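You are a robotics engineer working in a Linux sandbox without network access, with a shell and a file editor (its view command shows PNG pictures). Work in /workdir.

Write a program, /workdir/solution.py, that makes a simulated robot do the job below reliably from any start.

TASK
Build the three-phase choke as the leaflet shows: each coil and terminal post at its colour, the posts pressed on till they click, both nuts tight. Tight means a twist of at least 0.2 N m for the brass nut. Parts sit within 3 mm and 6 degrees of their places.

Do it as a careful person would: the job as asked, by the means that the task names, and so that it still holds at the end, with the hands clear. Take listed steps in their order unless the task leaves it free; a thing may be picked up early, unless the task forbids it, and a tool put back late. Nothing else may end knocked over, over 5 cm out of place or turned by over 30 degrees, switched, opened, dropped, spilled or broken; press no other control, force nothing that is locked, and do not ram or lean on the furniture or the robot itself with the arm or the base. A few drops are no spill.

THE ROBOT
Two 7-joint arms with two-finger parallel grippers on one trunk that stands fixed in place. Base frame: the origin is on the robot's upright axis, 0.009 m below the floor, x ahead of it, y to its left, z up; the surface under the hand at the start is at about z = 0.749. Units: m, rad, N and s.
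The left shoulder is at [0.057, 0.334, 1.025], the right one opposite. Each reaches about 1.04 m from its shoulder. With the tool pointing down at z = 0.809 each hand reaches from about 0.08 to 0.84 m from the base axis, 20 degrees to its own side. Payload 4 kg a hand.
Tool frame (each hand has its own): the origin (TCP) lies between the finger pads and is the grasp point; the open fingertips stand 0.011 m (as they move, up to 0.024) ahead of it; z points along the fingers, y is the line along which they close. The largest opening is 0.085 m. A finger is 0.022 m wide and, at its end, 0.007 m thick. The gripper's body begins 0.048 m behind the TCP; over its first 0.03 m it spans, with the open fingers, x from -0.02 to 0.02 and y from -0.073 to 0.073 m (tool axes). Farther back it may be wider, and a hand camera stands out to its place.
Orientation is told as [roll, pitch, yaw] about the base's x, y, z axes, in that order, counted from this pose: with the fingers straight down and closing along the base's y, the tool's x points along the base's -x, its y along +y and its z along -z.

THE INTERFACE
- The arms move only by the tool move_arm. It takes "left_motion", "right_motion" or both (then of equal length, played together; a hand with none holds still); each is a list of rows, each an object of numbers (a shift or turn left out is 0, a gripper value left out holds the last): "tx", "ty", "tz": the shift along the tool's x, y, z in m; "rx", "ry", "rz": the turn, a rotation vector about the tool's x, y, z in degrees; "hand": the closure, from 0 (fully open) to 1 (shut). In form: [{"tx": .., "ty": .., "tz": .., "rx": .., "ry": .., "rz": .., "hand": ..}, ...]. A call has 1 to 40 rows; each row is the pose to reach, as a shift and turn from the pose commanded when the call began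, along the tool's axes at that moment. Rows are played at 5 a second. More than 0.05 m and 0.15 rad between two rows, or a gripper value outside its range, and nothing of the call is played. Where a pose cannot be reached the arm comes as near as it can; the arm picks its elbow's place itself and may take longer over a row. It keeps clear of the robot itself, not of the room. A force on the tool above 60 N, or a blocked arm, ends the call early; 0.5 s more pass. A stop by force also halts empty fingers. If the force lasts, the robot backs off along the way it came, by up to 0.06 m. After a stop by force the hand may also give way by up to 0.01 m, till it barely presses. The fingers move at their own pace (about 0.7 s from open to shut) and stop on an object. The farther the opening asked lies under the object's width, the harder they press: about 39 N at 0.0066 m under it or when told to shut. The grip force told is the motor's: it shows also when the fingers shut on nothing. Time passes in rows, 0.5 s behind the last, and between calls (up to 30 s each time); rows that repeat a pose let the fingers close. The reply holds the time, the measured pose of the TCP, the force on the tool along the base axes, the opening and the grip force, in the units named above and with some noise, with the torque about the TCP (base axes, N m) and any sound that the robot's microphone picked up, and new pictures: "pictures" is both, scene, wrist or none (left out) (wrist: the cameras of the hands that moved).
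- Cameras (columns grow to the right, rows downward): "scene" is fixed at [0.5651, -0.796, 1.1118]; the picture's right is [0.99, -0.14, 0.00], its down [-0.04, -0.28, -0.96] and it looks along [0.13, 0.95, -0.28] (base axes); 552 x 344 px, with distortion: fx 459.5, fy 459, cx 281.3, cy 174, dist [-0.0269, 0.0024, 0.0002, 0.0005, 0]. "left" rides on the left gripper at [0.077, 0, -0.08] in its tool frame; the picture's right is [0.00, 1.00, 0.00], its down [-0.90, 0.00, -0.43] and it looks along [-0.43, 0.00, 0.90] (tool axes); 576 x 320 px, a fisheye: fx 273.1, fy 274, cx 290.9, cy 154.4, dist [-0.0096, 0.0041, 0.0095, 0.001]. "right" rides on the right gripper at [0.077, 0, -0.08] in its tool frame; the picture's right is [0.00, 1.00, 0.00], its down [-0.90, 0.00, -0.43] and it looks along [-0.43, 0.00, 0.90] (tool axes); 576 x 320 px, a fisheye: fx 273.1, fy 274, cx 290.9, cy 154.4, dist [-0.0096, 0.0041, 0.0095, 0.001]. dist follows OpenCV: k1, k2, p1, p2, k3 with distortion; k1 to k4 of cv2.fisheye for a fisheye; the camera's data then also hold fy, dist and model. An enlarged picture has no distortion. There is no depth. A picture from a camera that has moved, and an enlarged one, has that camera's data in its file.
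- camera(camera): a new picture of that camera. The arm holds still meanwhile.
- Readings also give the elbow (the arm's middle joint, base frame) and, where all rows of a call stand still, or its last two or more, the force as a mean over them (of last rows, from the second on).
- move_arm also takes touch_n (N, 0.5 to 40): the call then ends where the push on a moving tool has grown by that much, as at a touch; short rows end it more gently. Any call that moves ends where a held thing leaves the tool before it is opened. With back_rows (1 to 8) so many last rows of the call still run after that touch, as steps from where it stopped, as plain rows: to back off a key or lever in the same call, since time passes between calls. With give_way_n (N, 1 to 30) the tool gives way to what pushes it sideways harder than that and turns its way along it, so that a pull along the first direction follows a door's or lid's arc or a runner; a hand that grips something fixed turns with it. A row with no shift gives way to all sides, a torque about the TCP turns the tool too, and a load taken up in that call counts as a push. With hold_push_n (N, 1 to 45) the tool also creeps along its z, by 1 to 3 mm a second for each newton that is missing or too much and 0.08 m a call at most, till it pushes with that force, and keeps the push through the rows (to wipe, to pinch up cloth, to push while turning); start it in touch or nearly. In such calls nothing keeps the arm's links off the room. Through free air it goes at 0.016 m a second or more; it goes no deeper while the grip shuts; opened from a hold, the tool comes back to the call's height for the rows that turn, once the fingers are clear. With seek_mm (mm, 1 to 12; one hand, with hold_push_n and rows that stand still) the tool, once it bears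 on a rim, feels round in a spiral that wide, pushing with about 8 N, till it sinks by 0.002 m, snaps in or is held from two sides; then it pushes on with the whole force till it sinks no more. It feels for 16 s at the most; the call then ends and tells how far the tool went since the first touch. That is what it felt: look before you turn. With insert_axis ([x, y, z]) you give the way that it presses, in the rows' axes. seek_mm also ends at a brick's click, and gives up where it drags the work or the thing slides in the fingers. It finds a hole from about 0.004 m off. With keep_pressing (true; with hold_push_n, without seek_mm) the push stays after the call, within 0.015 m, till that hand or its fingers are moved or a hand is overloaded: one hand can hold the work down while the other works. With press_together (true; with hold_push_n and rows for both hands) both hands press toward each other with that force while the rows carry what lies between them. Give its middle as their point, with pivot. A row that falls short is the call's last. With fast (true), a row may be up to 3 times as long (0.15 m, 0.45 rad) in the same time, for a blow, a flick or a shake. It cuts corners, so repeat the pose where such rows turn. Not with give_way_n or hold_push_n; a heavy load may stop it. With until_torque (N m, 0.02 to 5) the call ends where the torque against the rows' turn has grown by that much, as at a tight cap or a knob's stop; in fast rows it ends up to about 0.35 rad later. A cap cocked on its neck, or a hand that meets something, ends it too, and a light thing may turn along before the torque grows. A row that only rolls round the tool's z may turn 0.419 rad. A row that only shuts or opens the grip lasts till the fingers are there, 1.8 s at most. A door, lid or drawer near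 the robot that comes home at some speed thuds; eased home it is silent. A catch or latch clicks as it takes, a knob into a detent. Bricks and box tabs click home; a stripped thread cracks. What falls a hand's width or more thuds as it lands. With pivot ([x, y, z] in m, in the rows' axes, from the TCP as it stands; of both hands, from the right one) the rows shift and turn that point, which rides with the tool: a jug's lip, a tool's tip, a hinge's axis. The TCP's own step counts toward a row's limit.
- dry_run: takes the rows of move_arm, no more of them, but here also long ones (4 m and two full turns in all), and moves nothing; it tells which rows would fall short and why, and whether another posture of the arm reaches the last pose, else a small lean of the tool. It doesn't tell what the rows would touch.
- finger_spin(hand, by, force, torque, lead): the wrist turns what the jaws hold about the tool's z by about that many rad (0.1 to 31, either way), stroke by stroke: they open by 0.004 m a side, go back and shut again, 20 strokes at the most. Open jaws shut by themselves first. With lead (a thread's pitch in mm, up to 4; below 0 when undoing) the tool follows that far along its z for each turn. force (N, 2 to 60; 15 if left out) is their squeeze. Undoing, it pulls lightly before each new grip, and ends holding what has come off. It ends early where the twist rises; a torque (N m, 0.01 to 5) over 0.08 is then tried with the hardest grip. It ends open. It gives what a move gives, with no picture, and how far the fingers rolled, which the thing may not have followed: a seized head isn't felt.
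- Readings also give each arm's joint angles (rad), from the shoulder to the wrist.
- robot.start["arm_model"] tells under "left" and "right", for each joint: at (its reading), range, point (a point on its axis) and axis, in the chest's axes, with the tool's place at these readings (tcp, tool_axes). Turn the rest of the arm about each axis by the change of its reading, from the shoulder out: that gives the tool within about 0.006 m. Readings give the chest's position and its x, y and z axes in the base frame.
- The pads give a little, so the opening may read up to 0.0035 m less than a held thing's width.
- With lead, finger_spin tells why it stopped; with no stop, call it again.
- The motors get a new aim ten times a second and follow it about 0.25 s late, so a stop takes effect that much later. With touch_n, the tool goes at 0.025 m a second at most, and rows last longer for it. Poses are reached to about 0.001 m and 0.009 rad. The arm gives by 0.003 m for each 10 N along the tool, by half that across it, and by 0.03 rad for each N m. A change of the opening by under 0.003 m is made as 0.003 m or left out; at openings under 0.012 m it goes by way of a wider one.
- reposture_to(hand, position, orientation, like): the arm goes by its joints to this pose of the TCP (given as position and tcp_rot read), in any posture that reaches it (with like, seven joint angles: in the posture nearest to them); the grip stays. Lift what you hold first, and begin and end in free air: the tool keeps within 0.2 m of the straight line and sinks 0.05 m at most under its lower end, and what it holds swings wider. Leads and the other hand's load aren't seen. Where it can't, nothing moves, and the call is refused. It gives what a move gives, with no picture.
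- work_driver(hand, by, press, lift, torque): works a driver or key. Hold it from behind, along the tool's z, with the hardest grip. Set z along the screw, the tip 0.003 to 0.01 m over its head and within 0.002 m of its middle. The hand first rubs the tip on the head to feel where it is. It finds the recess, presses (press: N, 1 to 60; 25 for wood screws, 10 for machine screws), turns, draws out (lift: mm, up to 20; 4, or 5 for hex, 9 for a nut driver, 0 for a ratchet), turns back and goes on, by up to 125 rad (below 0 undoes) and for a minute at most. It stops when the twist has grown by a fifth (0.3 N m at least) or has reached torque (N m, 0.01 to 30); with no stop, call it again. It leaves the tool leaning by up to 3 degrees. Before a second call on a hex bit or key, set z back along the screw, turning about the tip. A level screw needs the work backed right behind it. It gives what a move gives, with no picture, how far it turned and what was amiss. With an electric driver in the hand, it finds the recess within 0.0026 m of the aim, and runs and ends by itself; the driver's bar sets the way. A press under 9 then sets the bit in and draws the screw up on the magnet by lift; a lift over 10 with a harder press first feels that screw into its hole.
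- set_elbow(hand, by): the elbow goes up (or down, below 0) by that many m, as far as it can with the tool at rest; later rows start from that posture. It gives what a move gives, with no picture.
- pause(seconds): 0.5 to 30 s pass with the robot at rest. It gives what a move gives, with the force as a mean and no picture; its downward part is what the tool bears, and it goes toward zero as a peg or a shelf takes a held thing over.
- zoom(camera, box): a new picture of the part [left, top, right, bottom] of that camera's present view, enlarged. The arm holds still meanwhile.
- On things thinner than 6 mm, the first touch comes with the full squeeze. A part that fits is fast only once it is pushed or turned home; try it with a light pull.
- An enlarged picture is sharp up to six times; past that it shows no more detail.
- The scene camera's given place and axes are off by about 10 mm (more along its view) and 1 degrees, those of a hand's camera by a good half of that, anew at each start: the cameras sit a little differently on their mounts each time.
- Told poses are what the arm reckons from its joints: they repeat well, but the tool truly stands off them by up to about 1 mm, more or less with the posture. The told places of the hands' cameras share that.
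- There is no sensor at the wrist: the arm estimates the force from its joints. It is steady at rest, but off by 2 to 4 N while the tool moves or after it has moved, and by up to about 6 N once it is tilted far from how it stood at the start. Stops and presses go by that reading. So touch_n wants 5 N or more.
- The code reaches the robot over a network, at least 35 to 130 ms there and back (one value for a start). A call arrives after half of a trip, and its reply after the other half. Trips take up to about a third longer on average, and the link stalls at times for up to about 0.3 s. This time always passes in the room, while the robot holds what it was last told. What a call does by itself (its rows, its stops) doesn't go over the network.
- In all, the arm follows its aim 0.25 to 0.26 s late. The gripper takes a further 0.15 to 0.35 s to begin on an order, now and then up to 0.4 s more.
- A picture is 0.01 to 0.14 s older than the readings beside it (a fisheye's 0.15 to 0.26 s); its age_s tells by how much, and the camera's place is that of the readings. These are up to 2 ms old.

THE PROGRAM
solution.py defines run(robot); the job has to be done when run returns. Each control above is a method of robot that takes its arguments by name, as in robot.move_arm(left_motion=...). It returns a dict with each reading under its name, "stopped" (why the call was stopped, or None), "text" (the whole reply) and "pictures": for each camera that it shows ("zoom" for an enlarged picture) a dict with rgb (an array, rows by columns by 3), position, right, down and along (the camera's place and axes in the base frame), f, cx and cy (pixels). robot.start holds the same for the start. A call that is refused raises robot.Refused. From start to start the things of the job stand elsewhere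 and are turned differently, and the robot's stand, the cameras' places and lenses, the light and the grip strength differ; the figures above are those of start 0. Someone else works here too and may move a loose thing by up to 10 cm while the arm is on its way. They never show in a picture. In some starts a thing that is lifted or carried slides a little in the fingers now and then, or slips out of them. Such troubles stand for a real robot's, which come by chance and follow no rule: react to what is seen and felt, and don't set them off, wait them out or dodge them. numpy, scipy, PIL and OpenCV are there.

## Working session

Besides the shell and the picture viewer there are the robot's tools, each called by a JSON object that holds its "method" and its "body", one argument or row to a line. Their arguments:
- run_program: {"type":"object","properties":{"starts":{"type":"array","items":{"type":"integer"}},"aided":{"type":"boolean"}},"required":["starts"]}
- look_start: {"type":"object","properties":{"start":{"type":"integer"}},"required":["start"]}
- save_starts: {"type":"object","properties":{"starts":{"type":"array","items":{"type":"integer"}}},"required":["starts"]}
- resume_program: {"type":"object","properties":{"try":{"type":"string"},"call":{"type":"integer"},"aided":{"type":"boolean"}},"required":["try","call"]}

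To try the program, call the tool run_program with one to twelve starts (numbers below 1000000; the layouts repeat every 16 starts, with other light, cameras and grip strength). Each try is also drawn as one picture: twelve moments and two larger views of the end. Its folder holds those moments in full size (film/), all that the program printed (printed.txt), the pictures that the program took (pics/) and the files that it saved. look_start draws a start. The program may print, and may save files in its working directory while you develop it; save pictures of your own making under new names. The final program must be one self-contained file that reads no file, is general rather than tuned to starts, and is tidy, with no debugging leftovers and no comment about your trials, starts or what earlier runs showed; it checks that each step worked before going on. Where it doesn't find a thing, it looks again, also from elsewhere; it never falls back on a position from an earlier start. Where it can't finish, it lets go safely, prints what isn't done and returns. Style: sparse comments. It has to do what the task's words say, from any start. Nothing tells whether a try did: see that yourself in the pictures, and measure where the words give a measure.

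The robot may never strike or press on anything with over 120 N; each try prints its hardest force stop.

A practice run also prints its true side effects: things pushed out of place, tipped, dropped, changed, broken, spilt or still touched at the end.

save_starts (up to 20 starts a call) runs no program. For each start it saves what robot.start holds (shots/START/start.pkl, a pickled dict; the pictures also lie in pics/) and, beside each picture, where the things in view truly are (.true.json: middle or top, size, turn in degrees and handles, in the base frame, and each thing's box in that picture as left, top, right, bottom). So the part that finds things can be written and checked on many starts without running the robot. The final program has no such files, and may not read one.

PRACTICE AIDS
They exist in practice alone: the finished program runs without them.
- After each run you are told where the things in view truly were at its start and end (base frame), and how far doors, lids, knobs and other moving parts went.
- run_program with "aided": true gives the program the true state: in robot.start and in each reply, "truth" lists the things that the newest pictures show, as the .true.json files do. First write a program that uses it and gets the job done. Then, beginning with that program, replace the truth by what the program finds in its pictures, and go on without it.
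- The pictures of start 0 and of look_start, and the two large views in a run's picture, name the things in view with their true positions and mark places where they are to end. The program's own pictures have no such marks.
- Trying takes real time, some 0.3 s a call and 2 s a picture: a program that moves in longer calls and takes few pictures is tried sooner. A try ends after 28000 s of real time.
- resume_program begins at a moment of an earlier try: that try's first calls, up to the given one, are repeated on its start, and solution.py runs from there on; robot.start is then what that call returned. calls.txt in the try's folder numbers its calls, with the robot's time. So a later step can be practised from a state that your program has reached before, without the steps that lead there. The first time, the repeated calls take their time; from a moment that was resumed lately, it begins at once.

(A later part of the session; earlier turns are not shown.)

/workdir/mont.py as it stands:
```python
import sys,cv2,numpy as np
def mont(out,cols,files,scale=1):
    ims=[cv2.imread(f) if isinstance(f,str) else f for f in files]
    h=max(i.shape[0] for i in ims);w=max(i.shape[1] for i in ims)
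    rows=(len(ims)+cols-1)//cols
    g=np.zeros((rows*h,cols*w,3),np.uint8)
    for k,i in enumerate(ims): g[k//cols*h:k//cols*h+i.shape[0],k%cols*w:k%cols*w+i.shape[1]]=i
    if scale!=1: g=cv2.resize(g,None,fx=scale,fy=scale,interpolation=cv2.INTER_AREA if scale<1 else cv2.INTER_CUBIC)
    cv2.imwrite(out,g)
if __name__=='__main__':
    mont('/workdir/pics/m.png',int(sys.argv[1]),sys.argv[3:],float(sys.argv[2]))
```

View /workdir/pics/m.png

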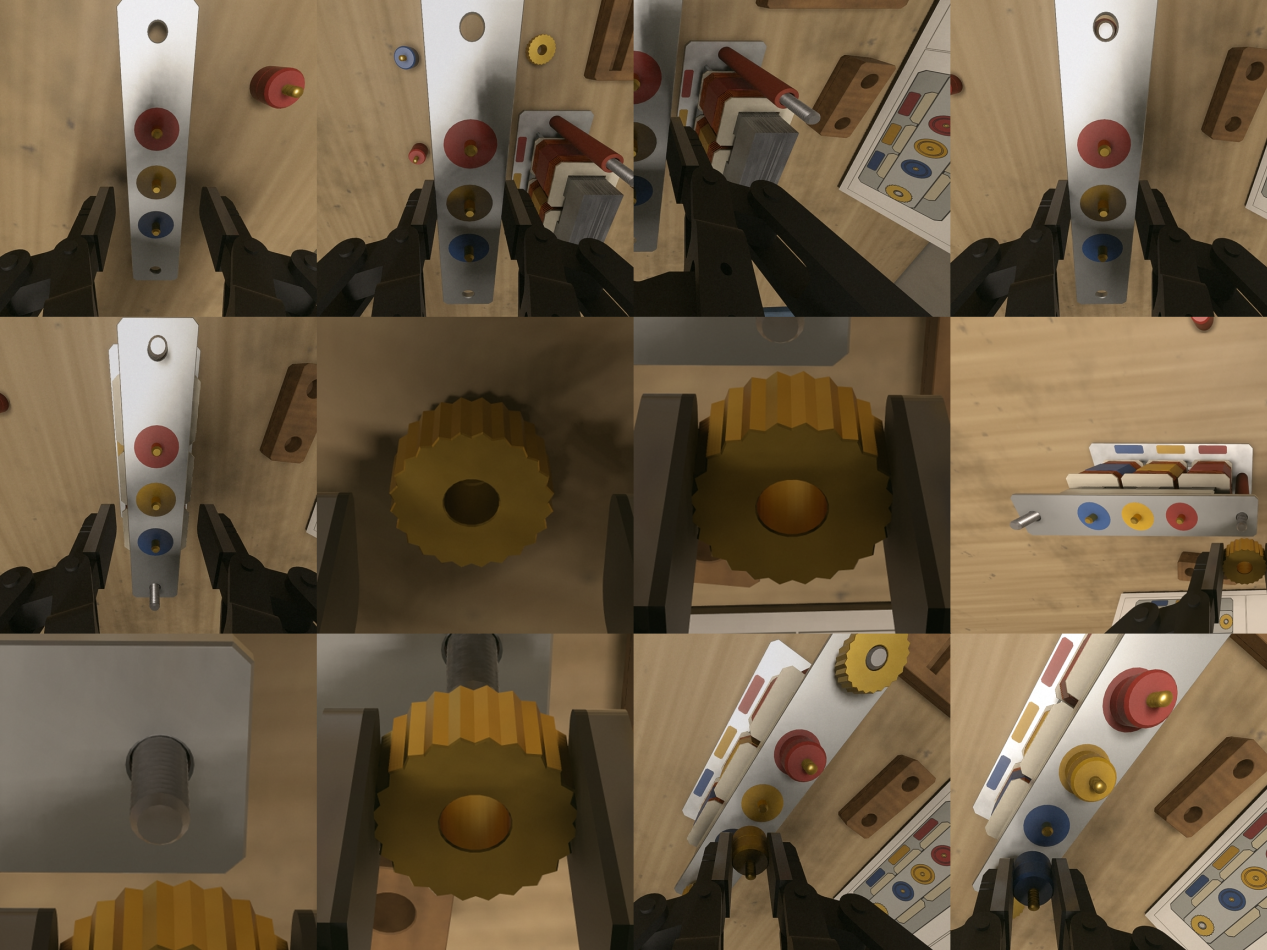

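{"method": "run_program", "body": {
  "starts": [0,1600,48017,230402,777779,912000,65541,500008,333341,87211,640010,999985]
}}

```text
start 0: the program ran to its end; ended at 1678 s after 632 calls; force stops 0; side effects: none; picture: runs/028_start0/film.png
truly, at the start (base frame, m): choke foot middle [0.75, 0.01, 0.812], turned -74.0 degrees; lamination pack middle [0.743, 0.278, 0.795], turned -85.0 degrees; lamination pack middle [0.787, 0.282, 0.795], turned -85.0 degrees; lamination pack middle [0.831, 0.286, 0.795], turned -85.0 degrees; red coil middle [0.701, -0.273, 0.777], turned -78.0 degrees; yellow coil middle [0.742, -0.142, 0.777], turned -57.0 degrees; blue coil middle [0.777, -0.262, 0.777], turned -89.0 degrees; yoke pack middle [0.925, -0.126, 0.759], turned -78.0 degrees; clamp bar middle [0.64, -0.011, 0.76], turned -95.0 degrees; insulating sleeve middle [0.845, 0.038, 0.804], turned -51.0 degrees; insulating sleeve middle [0.878, -0.002, 0.804], turned -51.0 degrees; red terminal post middle [0.652, 0.132, 0.764], turned -82.0 degrees; yellow terminal post middle [0.588, 0.154, 0.764], turned -83.0 degrees; blue terminal post middle [0.638, 0.17, 0.764], turned -96.0 degrees; brass nut middle [0.692, 0.165, 0.757], turned -80.0 degrees; brass nut middle [0.687, 0.223, 0.757], turned -47.0 degrees
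truly, at the end (base frame, m): choke foot middle [0.71, 0.007, 0.812], turned -92.0 degrees; lamination pack middle [0.721, 0.006, 0.794], turned -92.0 degrees; lamination pack middle [0.711, 0.006, 0.794], turned -92.0 degrees; lamination pack middle [0.701, 0.007, 0.794], turned -92.0 degrees; red coil middle [0.713, 0.056, 0.802], turned -92.0 degrees; yellow coil middle [0.711, 0.007, 0.802], turned 88.0 degrees; blue coil middle [0.709, -0.044, 0.802], turned -91.0 degrees; yoke pack middle [0.711, 0.006, 0.844], turned -92.0 degrees; clamp bar middle [0.711, 0.007, 0.855], turned -92.0 degrees; insulating sleeve middle [0.713, 0.092, 0.803], turned -28.0 degrees; insulating sleeve middle [0.708, -0.079, 0.803], turned -67.0 degrees; red terminal post middle [0.712, 0.042, 0.873], turned -24.0 degrees; yellow terminal post middle [0.711, 0.006, 0.873], turned 38.0 degrees; blue terminal post middle [0.71, -0.03, 0.873], turned 8.0 degrees; brass nut middle [0.708, -0.078, 0.866], turned 74.0 degrees; brass nut middle [0.713, 0.092, 0.866], turned -48.0 degrees
fit the nut: the right arm stopped: stopped in row 6 (right hand): the held thing left the tool; the commanded pose is now the measured one
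The choke is built.

start 1600: the program ran to its end; ended at 1555 s after 586 calls; force stops 0; side effects: none; picture: runs/028_start1600/film.png
truly, at the start (base frame, m): choke foot middle [0.69, 0.048, 0.801], turned -74.0 degrees; lamination pack middle [0.683, 0.316, 0.784], turned -85.0 degrees; lamination pack middle [0.727, 0.32, 0.784], turned -85.0 degrees; lamination pack middle [0.771, 0.324, 0.784], turned -85.0 degrees; red coil middle [0.641, -0.235, 0.766], turned -78.0 degrees; yellow coil middle [0.683, -0.104, 0.766], turned -57.0 degrees; blue coil middle [0.717, -0.224, 0.766], turned -89.0 degrees; yoke pack middle [0.866, -0.088, 0.748], turned -78.0 degrees; clamp bar middle [0.581, 0.026, 0.749], turned -95.0 degrees; insulating sleeve middle [0.785, 0.076, 0.793], turned -51.0 degrees; insulating sleeve middle [0.818, 0.036, 0.793], turned -51.0 degrees; red terminal post middle [0.592, 0.17, 0.753], turned -82.0 degrees; yellow terminal post middle [0.528, 0.192, 0.753], turned -83.0 degrees; blue terminal post middle [0.578, 0.207, 0.753], turned -96.0 degrees; brass nut middle [0.632, 0.202, 0.746], turned -80.0 degrees; brass nut middle [0.627, 0.261, 0.746], turned -47.0 degrees
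truly, at the end (base frame, m): choke foot middle [0.69, 0.048, 0.801], turned -92.0 degrees; lamination pack middle [0.7, 0.047, 0.783], turned -92.0 degrees; lamination pack middle [0.69, 0.048, 0.783], turned -92.0 degrees; lamination pack middle [0.68, 0.048, 0.783], turned -92.0 degrees; red coil middle [0.691, 0.098, 0.791], turned -92.0 degrees; yellow coil middle [0.691, 0.048, 0.791], turned -92.0 degrees; blue coil middle [0.689, -0.002, 0.791], turned -92.0 degrees; yoke pack middle [0.691, 0.048, 0.833], turned -92.0 degrees; clamp bar middle [0.691, 0.047, 0.844], turned -92.0 degrees; insulating sleeve middle [0.692, 0.132, 0.792], turned 8.0 degrees; insulating sleeve middle [0.688, -0.038, 0.792], turned -112.0 degrees; red terminal post middle [0.692, 0.083, 0.862], turned -114.0 degrees; yellow terminal post middle [0.691, 0.047, 0.862], turned -24.0 degrees; blue terminal post middle [0.69, 0.011, 0.862], turned 5.0 degrees; brass nut middle [0.688, -0.037, 0.855], turned 162.0 degrees; brass nut middle [0.692, 0.133, 0.855], turned -116.0 degrees
fit the blue post: the left arm stopped: stopped in row 1 (left hand): the held thing left the tool; the commanded pose is now the measured one
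The choke is built.

start 48017: the program ran to its end; ended at 1502 s after 551 calls; force stops 0; side effects: none; picture: runs/028_start48017/film.png
truly, at the start (base frame, m): choke foot middle [0.687, -0.032, 0.81], turned -88.0 degrees; lamination pack middle [0.672, 0.216, 0.793], turned -78.0 degrees; lamination pack middle [0.715, 0.225, 0.793], turned -78.0 degrees; lamination pack middle [0.758, 0.235, 0.793], turned -78.0 degrees; red coil middle [0.567, -0.276, 0.775], turned -99.0 degrees; yellow coil middle [0.611, -0.189, 0.775], turned -95.0 degrees; blue coil middle [0.709, -0.268, 0.775], turned -92.0 degrees; yoke pack middle [0.789, -0.231, 0.757], turned -82.0 degrees; clamp bar middle [0.582, -0.009, 0.758], turned -72.0 degrees; insulating sleeve middle [0.802, 0.067, 0.802], turned -85.0 degrees; insulating sleeve middle [0.807, 0.015, 0.802], turned -85.0 degrees; red terminal post middle [0.479, 0.103, 0.762], turned -53.0 degrees; yellow terminal post middle [0.595, 0.192, 0.762], turned -68.0 degrees; blue terminal post middle [0.419, 0.106, 0.762], turned -101.0 degrees; brass nut middle [0.601, 0.133, 0.755], turned -84.0 degrees; brass nut middle [0.493, 0.189, 0.755], turned -111.0 degrees
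truly, at the end (base frame, m): choke foot middle [0.689, -0.033, 0.81], turned -87.0 degrees; lamination pack middle [0.699, -0.032, 0.792], turned -87.0 degrees; lamination pack middle [0.688, -0.033, 0.792], turned -87.0 degrees; lamination pack middle [0.678, -0.033, 0.792], turned -87.0 degrees; red coil middle [0.686, 0.018, 0.8], turned -87.0 degrees; yellow coil middle [0.688, -0.032, 0.8], turned -87.0 degrees; blue coil middle [0.691, -0.083, 0.8], turned -87.0 degrees; yoke pack middle [0.689, -0.032, 0.842], turned -87.0 degrees; clamp bar middle [0.689, -0.032, 0.854], turned -87.0 degrees; insulating sleeve middle [0.685, 0.052, 0.801], turned -66.0 degrees; insulating sleeve middle [0.693, -0.118, 0.801], turned 114.0 degrees; red terminal post middle [0.687, 0.004, 0.871], turned -59.0 degrees; yellow terminal post middle [0.689, -0.032, 0.871], turned -155.0 degrees; blue terminal post middle [0.691, -0.068, 0.871], turned 172.0 degrees; brass nut middle [0.693, -0.118, 0.864], turned 177.0 degrees; brass nut middle [0.684, 0.052, 0.864], turned -166.0 degrees
fit the blue coil: the right arm stopped: stopped in row 7 (right hand): the held thing left the tool; the commanded pose is now the measured one
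The choke is built.

start 230402: the program ran to its end; ended at 1342 s after 518 calls; force stops 0; side effects: none; picture: runs/028_start230402/film.png
truly, at the start (base frame, m): choke foot middle [0.591, -0.009, 0.796], turned -90.0 degrees; lamination pack middle [0.679, 0.197, 0.779], turned -91.0 degrees; lamination pack middle [0.723, 0.197, 0.779], turned -91.0 degrees; lamination pack middle [0.767, 0.196, 0.779], turned -91.0 degrees; red coil middle [0.419, -0.152, 0.761], turned -99.0 degrees; yellow coil middle [0.547, -0.165, 0.761], turned -65.0 degrees; blue coil middle [0.641, -0.191, 0.761], turned -78.0 degrees; yoke pack middle [0.724, -0.208, 0.743], turned -101.0 degrees; clamp bar middle [0.487, 0.008, 0.743], turned -90.0 degrees; insulating sleeve middle [0.685, 0.023, 0.788], turned -65.0 degrees; insulating sleeve middle [0.707, -0.024, 0.788], turned -65.0 degrees; red terminal post middle [0.62, 0.125, 0.748], turned -98.0 degrees; yellow terminal post middle [0.528, 0.199, 0.748], turned -92.0 degrees; blue terminal post middle [0.428, 0.204, 0.748], turned -58.0 degrees; brass nut middle [0.608, 0.173, 0.741], turned -60.0 degrees; brass nut middle [0.479, 0.152, 0.741], turned -123.0 degrees
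truly, at the end (base frame, m): choke foot middle [0.592, -0.009, 0.796], turned -90.0 degrees; lamination pack middle [0.602, -0.01, 0.777], turned -90.0 degrees; lamination pack middle [0.592, -0.01, 0.777], turned -90.0 degrees; lamination pack middle [0.582, -0.01, 0.777], turned -90.0 degrees; red coil middle [0.592, 0.04, 0.786], turned -90.0 degrees; yellow coil middle [0.592, -0.009, 0.786], turned -90.0 degrees; blue coil middle [0.592, -0.059, 0.786], turned -90.0 degrees; yoke pack middle [0.592, -0.01, 0.827], turned -90.0 degrees; clamp bar middle [0.592, -0.009, 0.839], turned -90.0 degrees; insulating sleeve middle [0.592, 0.076, 0.787], turned -5.0 degrees; insulating sleeve middle [0.592, -0.094, 0.787], turned -20.0 degrees; red terminal post middle [0.592, 0.027, 0.856], turned -83.0 degrees; yellow terminal post middle [0.592, -0.009, 0.856], turned -32.0 degrees; blue terminal post middle [0.592, -0.045, 0.856], turned 3.0 degrees; brass nut middle [0.591, 0.076, 0.849], turned -116.0 degrees; brass nut middle [0.592, -0.094, 0.849], turned 133.0 degrees
fit the nut: the right arm stopped: stopped in row 5 (right hand): the held thing left the tool; the commanded pose is now the measured one
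The choke is built.

start 777779: the program ran to its end; ended at 1347 s after 512 calls; force stops 0; side effects: none; picture: runs/028_start777779/film.png
truly, at the start (base frame, m): choke foot middle [0.649, -0.009, 0.797], turned -80.0 degrees; lamination pack middle [0.677, 0.228, 0.78], turned -90.0 degrees; lamination pack middle [0.721, 0.228, 0.78], turned -90.0 degrees; lamination pack middle [0.765, 0.228, 0.78], turned -90.0 degrees; red coil middle [0.453, -0.183, 0.762], turned -68.0 degrees; yellow coil middle [0.449, -0.102, 0.762], turned -84.0 degrees; blue coil middle [0.582, -0.188, 0.762], turned -93.0 degrees; yoke pack middle [0.767, -0.253, 0.744], turned -92.0 degrees; clamp bar middle [0.548, -0.047, 0.744], turned -83.0 degrees; insulating sleeve middle [0.761, 0.01, 0.789], turned -95.0 degrees; insulating sleeve middle [0.756, -0.042, 0.789], turned -95.0 degrees; red terminal post middle [0.463, 0.039, 0.749], turned -96.0 degrees; yellow terminal post middle [0.561, 0.097, 0.749], turned -79.0 degrees; blue terminal post middle [0.481, 0.116, 0.749], turned -108.0 degrees; brass nut middle [0.621, 0.124, 0.742], turned -82.0 degrees; brass nut middle [0.584, 0.195, 0.742], turned -92.0 degrees
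truly, at the end (base frame, m): choke foot middle [0.648, -0.009, 0.797], turned -81.0 degrees; lamination pack middle [0.659, -0.007, 0.778], turned -81.0 degrees; lamination pack middle [0.649, -0.009, 0.778], turned -81.0 degrees; lamination pack middle [0.639, -0.011, 0.778], turned -81.0 degrees; red coil middle [0.641, 0.04, 0.787], turned -81.0 degrees; yellow coil middle [0.649, -0.009, 0.787], turned -80.0 degrees; blue coil middle [0.658, -0.058, 0.787], turned -81.0 degrees; yoke pack middle [0.65, -0.008, 0.828], turned -81.0 degrees; clamp bar middle [0.649, -0.008, 0.84], turned -81.0 degrees; insulating sleeve middle [0.634, 0.075, 0.788], turned -100.0 degrees; insulating sleeve middle [0.663, -0.093, 0.788], turned -108.0 degrees; red terminal post middle [0.643, 0.027, 0.857], turned -104.0 degrees; yellow terminal post middle [0.649, -0.008, 0.857], turned -143.0 degrees; blue terminal post middle [0.655, -0.044, 0.857], turned 171.0 degrees; brass nut middle [0.662, -0.093, 0.85], turned -173.0 degrees; brass nut middle [0.634, 0.075, 0.85], turned -156.0 degrees
fit the red post: the red post is not where it was
The choke is built.

start 912000: the program ran to its end; ended at 1544 s after 561 calls; force stops 0; side effects: none; picture: runs/028_start912000/film.png
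truly, at the start (base frame, m): choke foot middle [0.69, 0.048, 0.802], turned -74.0 degrees; lamination pack middle [0.683, 0.316, 0.785], turned -85.0 degrees; lamination pack middle [0.727, 0.32, 0.785], turned -85.0 degrees; lamination pack middle [0.771, 0.324, 0.785], turned -85.0 degrees; red coil middle [0.641, -0.235, 0.767], turned -78.0 degrees; yellow coil middle [0.683, -0.104, 0.767], turned -57.0 degrees; blue coil middle [0.717, -0.224, 0.767], turned -89.0 degrees; yoke pack middle [0.866, -0.088, 0.749], turned -78.0 degrees; clamp bar middle [0.581, 0.026, 0.75], turned -95.0 degrees; insulating sleeve middle [0.785, 0.076, 0.794], turned -51.0 degrees; insulating sleeve middle [0.818, 0.036, 0.794], turned -51.0 degrees; red terminal post middle [0.592, 0.17, 0.754], turned -82.0 degrees; yellow terminal post middle [0.528, 0.192, 0.754], turned -83.0 degrees; blue terminal post middle [0.578, 0.207, 0.754], turned -96.0 degrees; brass nut middle [0.632, 0.202, 0.747], turned -80.0 degrees; brass nut middle [0.627, 0.261, 0.747], turned -47.0 degrees
truly, at the end (base frame, m): choke foot middle [0.689, 0.048, 0.802], turned -91.0 degrees; lamination pack middle [0.7, 0.048, 0.784], turned -92.0 degrees; lamination pack middle [0.69, 0.048, 0.784], turned -92.0 degrees; lamination pack middle [0.68, 0.048, 0.784], turned -92.0 degrees; red coil middle [0.691, 0.098, 0.792], turned -92.0 degrees; yellow coil middle [0.69, 0.049, 0.792], turned -92.0 degrees; blue coil middle [0.688, -0.001, 0.792], turned -91.0 degrees; yoke pack middle [0.69, 0.048, 0.834], turned -92.0 degrees; clamp bar middle [0.69, 0.048, 0.845], turned -92.0 degrees; insulating sleeve middle [0.691, 0.133, 0.793], turned -7.0 degrees; insulating sleeve middle [0.687,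 -0.037, 0.793], turned -112.0 degrees; red terminal post middle [0.691, 0.084, 0.863], turned -113.0 degrees; yellow terminal post middle [0.69, 0.048, 0.863], turned -24.0 degrees; blue terminal post middle [0.689, 0.012, 0.863], turned 7.0 degrees; brass nut middle [0.687, -0.037, 0.856], turned 139.0 degrees; brass nut middle [0.691, 0.133, 0.856], turned -80.0 degrees
fit the red coil: the red coil is not where it was
The choke is built.

start 65541: the program ran to its end; ended at 1397 s after 540 calls; force stops 0; side effects: none; picture: runs/028_start65541/film.png
truly, at the start (base frame, m): choke foot middle [0.626, -0.058, 0.795], turned -108.0 degrees; lamination pack middle [0.687, 0.167, 0.778], turned -107.0 degrees; lamination pack middle [0.729, 0.154, 0.778], turned -107.0 degrees; lamination pack middle [0.771, 0.141, 0.778], turned -107.0 degrees; red coil middle [0.512, -0.319, 0.76], turned -98.0 degrees; yellow coil middle [0.47, -0.196, 0.76], turned -71.0 degrees; blue coil middle [0.555, -0.223, 0.76], turned -64.0 degrees; yoke pack middle [0.701, -0.313, 0.742], turned -86.0 degrees; clamp bar middle [0.52, -0.052, 0.742], turned -99.0 degrees; insulating sleeve middle [0.737, -0.032, 0.787], turned -103.0 degrees; insulating sleeve middle [0.726, -0.083, 0.787], turned -103.0 degrees; red terminal post middle [0.499, 0.084, 0.747], turned -118.0 degrees; yellow terminal post middle [0.564, 0.137, 0.747], turned -122.0 degrees; blue terminal post middle [0.404, 0.076, 0.747], turned -121.0 degrees; brass nut middle [0.622, 0.135, 0.74], turned -97.0 degrees; brass nut middle [0.603, 0.2, 0.74], turned -105.0 degrees
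truly, at the end (base frame, m): choke foot middle [0.627, -0.058, 0.795], turned -108.0 degrees; lamination pack middle [0.637, -0.061, 0.777], turned -108.0 degrees; lamination pack middle [0.627, -0.058, 0.777], turned -108.0 degrees; lamination pack middle [0.618, -0.055, 0.777], turned -108.0 degrees; red coil middle [0.644, -0.01, 0.785], turned -108.0 degrees; yellow coil middle [0.627, -0.057, 0.785], turned -108.0 degrees; blue coil middle [0.611, -0.105, 0.785], turned -108.0 degrees; yoke pack middle [0.626, -0.058, 0.827], turned -108.0 degrees; clamp bar middle [0.627, -0.057, 0.838], turned -108.0 degrees; insulating sleeve middle [0.653, 0.023, 0.786], turned -62.0 degrees; insulating sleeve middle [0.6, -0.138, 0.786], turned -107.0 degrees; red terminal post middle [0.639, -0.023, 0.856], turned 148.0 degrees; yellow terminal post middle [0.627, -0.057, 0.856], turned 130.0 degrees; blue terminal post middle [0.616, -0.092, 0.856], turned 131.0 degrees; brass nut middle [0.6, -0.139, 0.848], turned 113.0 degrees; brass nut middle [0.653, 0.023, 0.849], turned -150.0 degrees
fit the clamp bar: the clamp bar is not where it was
The choke is built.

start 500008: the program ran to its end; ended at 1366 s after 496 calls; force stops 0; side effects: none; picture: runs/028_start500008/film.png
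truly, at the start (base frame, m): choke foot middle [0.666, -0.007, 0.794], turned -88.0 degrees; lamination pack middle [0.678, 0.205, 0.777], turned -91.0 degrees; lamination pack middle [0.721, 0.205, 0.777], turned -91.0 degrees; lamination pack middle [0.765, 0.204, 0.777], turned -91.0 degrees; red coil middle [0.598, -0.275, 0.759], turned -94.0 degrees; yellow coil middle [0.468, -0.09, 0.759], turned -80.0 degrees; blue coil middle [0.63, -0.17, 0.759], turned -123.0 degrees; yoke pack middle [0.75, -0.17, 0.741], turned -88.0 degrees; clamp bar middle [0.536, -0.031, 0.741], turned -84.0 degrees; insulating sleeve middle [0.762, 0.079, 0.786], turned -87.0 degrees; insulating sleeve middle [0.765, 0.027, 0.786], turned -87.0 degrees; red terminal post middle [0.461, 0.015, 0.746], turned -62.0 degrees; yellow terminal post middle [0.482, 0.179, 0.746], turned -89.0 degrees; blue terminal post middle [0.456, 0.136, 0.746], turned -53.0 degrees; brass nut middle [0.615, 0.138, 0.739], turned -77.0 degrees; brass nut middle [0.619, 0.211, 0.739], turned -77.0 degrees
truly, at the end (base frame, m): choke foot middle [0.666, -0.007, 0.794], turned -88.0 degrees; lamination pack middle [0.676, -0.006, 0.776], turned -88.0 degrees; lamination pack middle [0.666, -0.006, 0.776], turned -88.0 degrees; lamination pack middle [0.656, -0.007, 0.776], turned -88.0 degrees; red coil middle [0.664, 0.044, 0.784], turned -88.0 degrees; yellow coil middle [0.666, -0.006, 0.784], turned -88.0 degrees; blue coil middle [0.668, -0.056, 0.784], turned -88.0 degrees; yoke pack middle [0.666, -0.007, 0.826], turned -88.0 degrees; clamp bar middle [0.666, -0.007, 0.837], turned -88.0 degrees; insulating sleeve middle [0.662, 0.078, 0.785], turned -40.0 degrees; insulating sleeve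 middle [0.669, -0.092, 0.785], turned -146.0 degrees; red terminal post middle [0.665, 0.029, 0.855], turned 0.0 degrees; yellow terminal post middle [0.666, -0.007, 0.855], turned 3.0 degrees; blue terminal post middle [0.667, -0.043, 0.855], turned -140.0 degrees; brass nut middle [0.669, -0.092, 0.847], turned 162.0 degrees; brass nut middle [0.663, 0.078, 0.848], turned -129.0 degrees
The choke is built.

start 333341: the program ran to its end; ended at 1588 s after 564 calls; force stops 0; side effects: none; picture: runs/028_start333341/film.png
truly, at the start (base frame, m): choke foot middle [0.687, 0.082, 0.796], turned -79.0 degrees; lamination pack middle [0.68, 0.326, 0.779], turned -96.0 degrees; lamination pack middle [0.724, 0.322, 0.779], turned -96.0 degrees; lamination pack middle [0.768, 0.318, 0.779], turned -96.0 degrees; red coil middle [0.541, -0.139, 0.761], turned -90.0 degrees; yellow coil middle [0.543, -0.058, 0.761], turned -63.0 degrees; blue coil middle [0.769, -0.203, 0.761], turned -78.0 degrees; yoke pack middle [0.853, -0.124, 0.743], turned -90.0 degrees; clamp bar middle [0.607, 0.023, 0.744], turned -75.0 degrees; insulating sleeve middle [0.807, 0.134, 0.788], turned -105.0 degrees; insulating sleeve middle [0.794, 0.084, 0.788], turned -105.0 degrees; red terminal post middle [0.487, 0.068, 0.748], turned -89.0 degrees; yellow terminal post middle [0.455, 0.107, 0.748], turned -57.0 degrees; blue terminal post middle [0.519, 0.236, 0.748], turned -65.0 degrees; brass nut middle [0.633, 0.205, 0.741], turned -70.0 degrees; brass nut middle [0.601, 0.266, 0.741], turned -99.0 degrees
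truly, at the end (base frame, m): choke foot middle [0.687, 0.082, 0.796], turned -96.0 degrees; lamination pack middle [0.697, 0.081, 0.778], turned -96.0 degrees; lamination pack middle [0.687, 0.082, 0.778], turned -96.0 degrees; lamination pack middle [0.677, 0.083, 0.778], turned -96.0 degrees; red coil middle [0.693, 0.132, 0.786], turned -96.0 degrees; yellow coil middle [0.687, 0.082, 0.786], turned -96.0 degrees; blue coil middle [0.682, 0.032, 0.786], turned -97.0 degrees; yoke pack middle [0.687, 0.083, 0.828], turned -96.0 degrees; clamp bar middle [0.687, 0.082, 0.839], turned -96.0 degrees; insulating sleeve middle [0.696, 0.167, 0.787], turned -53.0 degrees; insulating sleeve middle [0.678, -0.002, 0.787], turned -128.0 degrees; red terminal post middle [0.691, 0.118, 0.857], turned -35.0 degrees; yellow terminal post middle [0.687, 0.082, 0.857], turned 11.0 degrees; blue terminal post middle [0.683, 0.046, 0.857], turned -11.0 degrees; brass nut middle [0.678, -0.002, 0.85], turned -180.0 degrees; brass nut middle [0.696, 0.167, 0.85], turned -156.0 degrees
The choke is built.

start 87211: the program ran to its end; ended at 1416 s after 514 calls; force stops 0; side effects: none; picture: runs/028_start87211/film.png
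truly, at the start (base frame, m): choke foot middle [0.639, 0.0, 0.794], turned -89.0 degrees; lamination pack middle [0.651, 0.258, 0.777], turned -94.0 degrees; lamination pack middle [0.695, 0.255, 0.777], turned -94.0 degrees; lamination pack middle [0.739, 0.252, 0.777], turned -94.0 degrees; red coil middle [0.462, -0.226, 0.759], turned -110.0 degrees; yellow coil middle [0.525, -0.141, 0.759], turned -66.0 degrees; blue coil middle [0.644, -0.169, 0.759], turned -81.0 degrees; yoke pack middle [0.722, -0.227, 0.741], turned -88.0 degrees; clamp bar middle [0.522, 0.013, 0.741], turned -67.0 degrees; insulating sleeve middle [0.732, 0.004, 0.786], turned -78.0 degrees; insulating sleeve middle [0.742, -0.047, 0.786], turned -78.0 degrees; red terminal post middle [0.537, 0.14, 0.746], turned -90.0 degrees; yellow terminal post middle [0.624, 0.141, 0.746], turned -120.0 degrees; blue terminal post middle [0.516, 0.264, 0.746], turned -82.0 degrees; brass nut middle [0.735, 0.084, 0.739], turned -107.0 degrees; brass nut middle [0.475, 0.185, 0.739], turned -52.0 degrees
truly, at the end (base frame, m): choke foot middle [0.639, 0.0, 0.794], turned -89.0 degrees; lamination pack middle [0.65, 0.0, 0.775], turned -89.0 degrees; lamination pack middle [0.64, -0.001, 0.775], turned -89.0 degrees; lamination pack middle [0.63, -0.001, 0.775], turned -89.0 degrees; red coil middle [0.639, 0.049, 0.784], turned -89.0 degrees; yellow coil middle [0.64, 0.0, 0.784], turned -89.0 degrees; blue coil middle [0.641, -0.05, 0.784], turned -89.0 degrees; yoke pack middle [0.64, 0.001, 0.825], turned -89.0 degrees; clamp bar middle [0.64, 0.0, 0.837], turned -89.0 degrees; insulating sleeve middle [0.638, 0.085, 0.785], turned -78.0 degrees; insulating sleeve middle [0.641,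 -0.085, 0.785], turned -137.0 degrees; red terminal post middle [0.639, 0.036, 0.854], turned -44.0 degrees; yellow terminal post middle [0.64, 0.0, 0.854], turned -104.0 degrees; blue terminal post middle [0.64, -0.036, 0.854], turned -172.0 degrees; brass nut middle [0.64, -0.085, 0.847], turned 54.0 degrees; brass nut middle [0.638, 0.085, 0.847], turned -68.0 degrees
fit the nut: the nut is not where it was
The choke is built.

start 640010: the program ran to its end; ended at 1344 s after 506 calls; force stops 0; side effects: none; picture: runs/028_start640010/film.png
truly, at the start (base frame, m): choke foot middle [0.652, 0.034, 0.798], turned -94.0 degrees; lamination pack middle [0.667, 0.275, 0.781], turned -71.0 degrees; lamination pack middle [0.709, 0.289, 0.781], turned -71.0 degrees; lamination pack middle [0.751, 0.303, 0.781], turned -71.0 degrees; red coil middle [0.49, -0.108, 0.763], turned -93.0 degrees; yellow coil middle [0.594, -0.143, 0.763], turned -105.0 degrees; blue coil middle [0.661, -0.246, 0.763], turned -52.0 degrees; yoke pack middle [0.796, -0.119, 0.745], turned -56.0 degrees; clamp bar middle [0.552, 0.014, 0.746], turned -82.0 degrees; insulating sleeve middle [0.768, 0.077, 0.79], turned -104.0 degrees; insulating sleeve middle [0.755, 0.027, 0.79], turned -104.0 degrees; red terminal post middle [0.475, 0.062, 0.75], turned -91.0 degrees; yellow terminal post middle [0.434, 0.112, 0.75], turned -64.0 degrees; blue terminal post middle [0.413, 0.235, 0.75], turned -107.0 degrees; brass nut middle [0.576, 0.198, 0.743], turned -87.0 degrees; brass nut middle [0.572, 0.286, 0.743], turned -65.0 degrees
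truly, at the end (base frame, m): choke foot middle [0.652, 0.033, 0.798], turned -94.0 degrees; lamination pack middle [0.662, 0.033, 0.78], turned -94.0 degrees; lamination pack middle [0.652, 0.033, 0.78], turned -94.0 degrees; lamination pack middle [0.642, 0.034, 0.78], turned -94.0 degrees; red coil middle [0.656, 0.083, 0.788], turned -95.0 degrees; yellow coil middle [0.652, 0.033, 0.788], turned -94.0 degrees; blue coil middle [0.649, -0.016, 0.788], turned -94.0 degrees; yoke pack middle [0.653, 0.034, 0.83], turned -94.0 degrees; clamp bar middle [0.653, 0.034, 0.842], turned -94.0 degrees; insulating sleeve middle [0.659, 0.118, 0.789], turned -78.0 degrees; insulating sleeve middle [0.646, -0.051, 0.789], turned -124.0 degrees; red terminal post middle [0.655, 0.07, 0.859], turned -35.0 degrees; yellow terminal post middle [0.653, 0.034, 0.859], turned 7.0 degrees; blue terminal post middle [0.65, -0.002, 0.859], turned -51.0 degrees; brass nut middle [0.646, -0.051, 0.852], turned 173.0 degrees; brass nut middle [0.659, 0.118, 0.852], turned -138.0 degrees
set up the foot: the clamp bar is not where it was
The choke is built.

start 999985: the program ran to its end; ended at 1352 s after 510 calls; force stops 0; side effects: none; picture: runs/028_start999985/film.png
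truly, at the start (base frame, m): choke foot middle [0.687, -0.032, 0.797], turned -88.0 degrees; lamination pack middle [0.672, 0.216, 0.78], turned -78.0 degrees; lamination pack middle [0.715, 0.225, 0.78], turned -78.0 degrees; lamination pack middle [0.758, 0.235, 0.78], turned -78.0 degrees; red coil middle [0.567, -0.276, 0.762], turned -99.0 degrees; yellow coil middle [0.611, -0.189, 0.762], turned -95.0 degrees; blue coil middle [0.709, -0.268, 0.762], turned -92.0 degrees; yoke pack middle [0.789, -0.231, 0.744], turned -82.0 degrees; clamp bar middle [0.582, -0.009, 0.745], turned -72.0 degrees; insulating sleeve middle [0.802, 0.067, 0.789], turned -85.0 degrees; insulating sleeve middle [0.807, 0.015, 0.789], turned -85.0 degrees; red terminal post middle [0.479, 0.103, 0.749], turned -53.0 degrees; yellow terminal post middle [0.595, 0.192, 0.749], turned -68.0 degrees; blue terminal post middle [0.419, 0.106, 0.749], turned -101.0 degrees; brass nut middle [0.601, 0.133, 0.742], turned -84.0 degrees; brass nut middle [0.493, 0.189, 0.742], turned -111.0 degrees
truly, at the end (base frame, m): choke foot middle [0.687, -0.032, 0.797], turned -88.0 degrees; lamination pack middle [0.698, -0.032, 0.779], turned -88.0 degrees; lamination pack middle [0.688, -0.032, 0.779], turned -88.0 degrees; lamination pack middle [0.678, -0.033, 0.779], turned -88.0 degrees; red coil middle [0.686, 0.018, 0.787], turned -88.0 degrees; yellow coil middle [0.688, -0.032, 0.787], turned -87.0 degrees; blue coil middle [0.69, -0.082, 0.787], turned -88.0 degrees; yoke pack middle [0.688, -0.032, 0.829], turned -88.0 degrees; clamp bar middle [0.688, -0.031, 0.84], turned -88.0 degrees; insulating sleeve middle [0.684, 0.053, 0.788], turned -37.0 degrees; insulating sleeve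 middle [0.691, -0.117, 0.788], turned -143.0 degrees; red terminal post middle [0.686, 0.005, 0.858], turned -110.0 degrees; yellow terminal post middle [0.688, -0.031, 0.858], turned -156.0 degrees; blue terminal post middle [0.689, -0.067, 0.858], turned 171.0 degrees; brass nut middle [0.691, -0.117, 0.851], turned -163.0 degrees; brass nut middle [0.684, 0.053, 0.851], turned -170.0 degrees
The choke is built.
```

```bash
cd /workdir && cmp solution.py runs/028_start999985/solution.py && cmp solution.py runs/027_start52/solution.py && echo same file
echo "slips: $(cat runs/02[78]_*/printed.txt | grep -c 'left the tool') in $(grep -l 'left the tool' runs/02[78]_*/printed.txt | wc -l) tries"
echo "not where it was: $(cat runs/02[78]_*/printed.txt | grep -c 'not where it was') in $(grep -l 'not where it was' runs/02[78]_*/printed.txt | wc -l) tries"
echo "built: $(grep -l 'choke is built' runs/02[78]_*/printed.txt | wc -l)"; echo other lines:; cat runs/02[78]_*/printed.txt | grep -vE 'left the tool|not where it was|choke is built' | sort | uniq -c
python3 - <<'EOF'
import glob,cv2
from mont import mont
ims=[]
for d in sorted(glob.glob('runs/028_*')):
    im=cv2.imread(sorted(glob.glob(d+'/film/*.png'))[-1]); cv2.putText(im,d[9:],(8,im.shape[0]-10),0,.7,(255,255,255),2); ims.append(im)
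mont('pics/m.png',3,ims,0.85)
EOF
rm -rf __pycache__
```

```text
same file
slips: 11 in 8 tries
not where it was: 9 in 9 tries
built: 24
other lines:
```

View /workdir/pics/m.png

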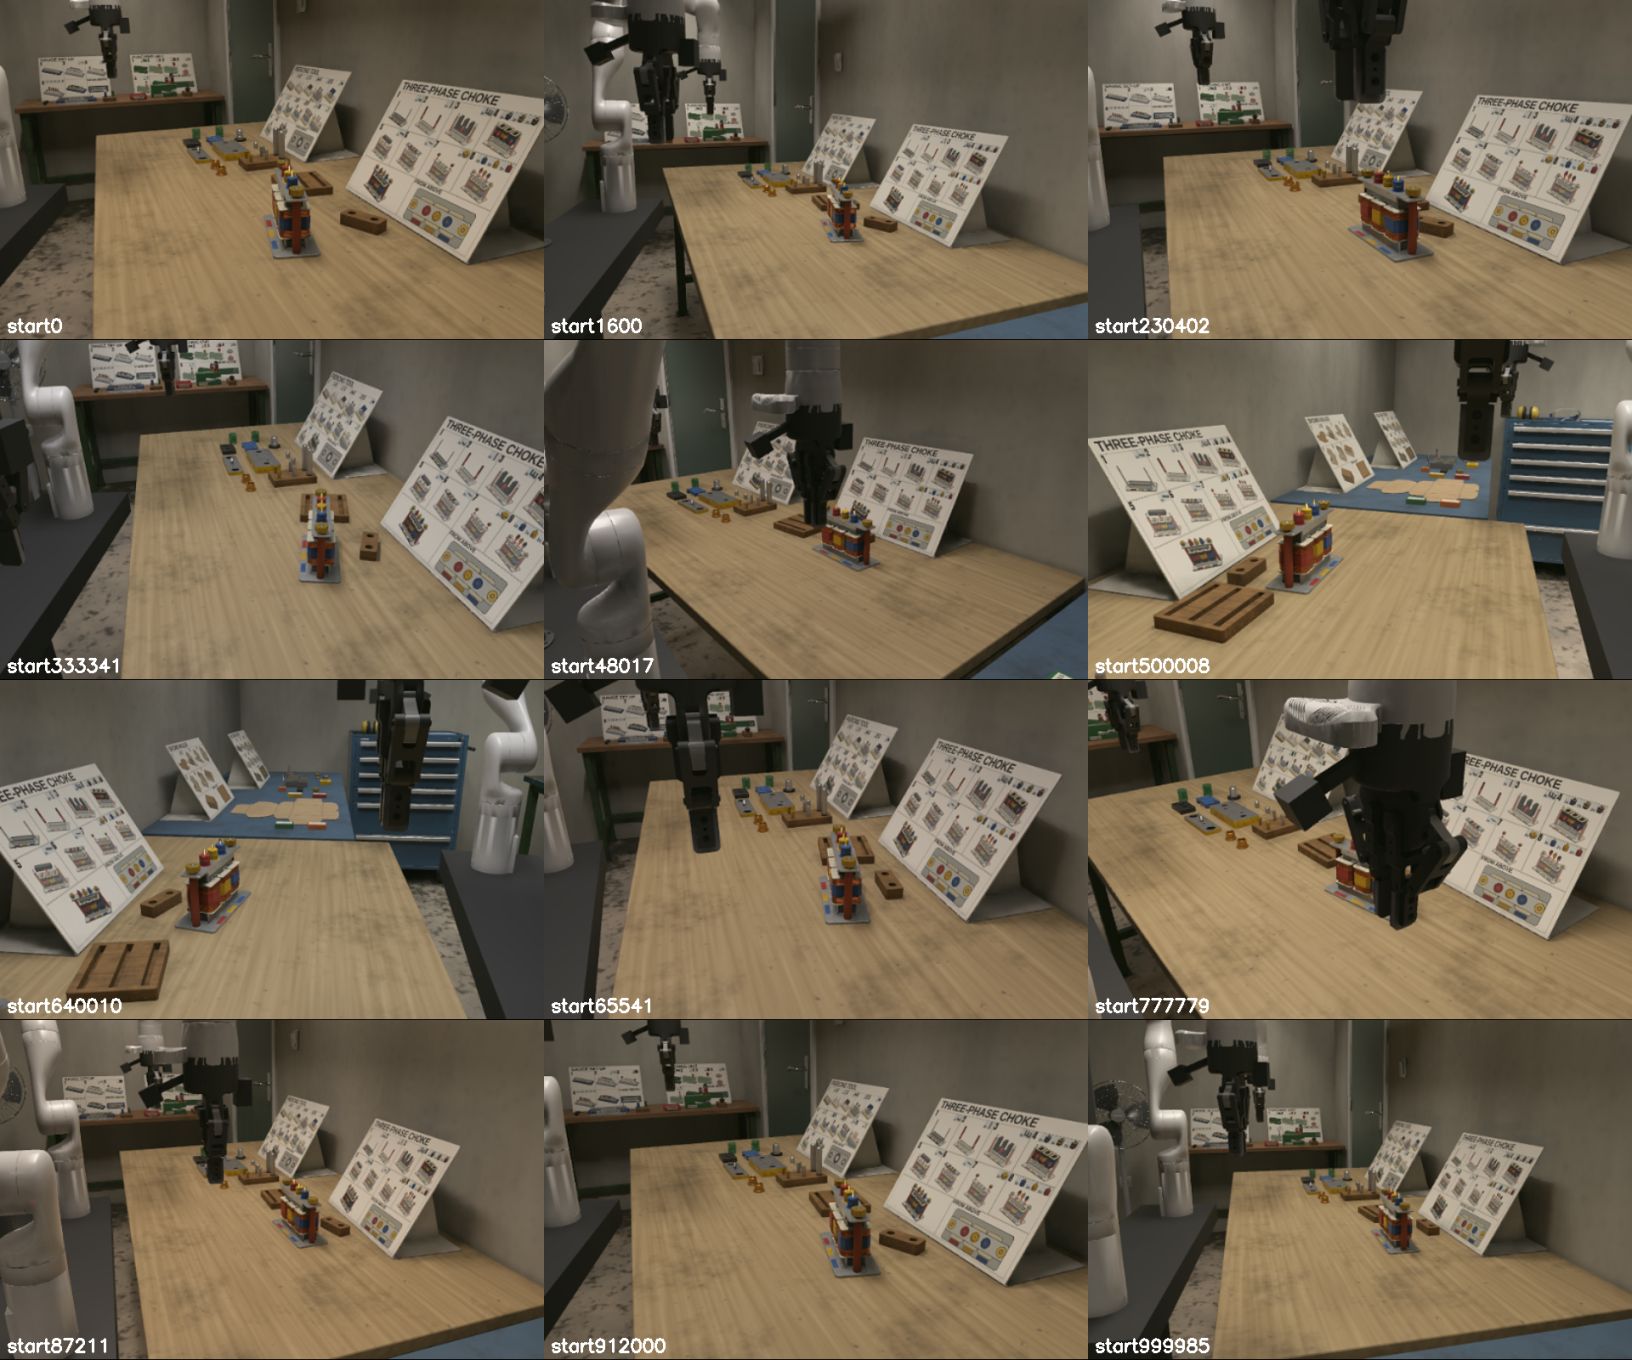

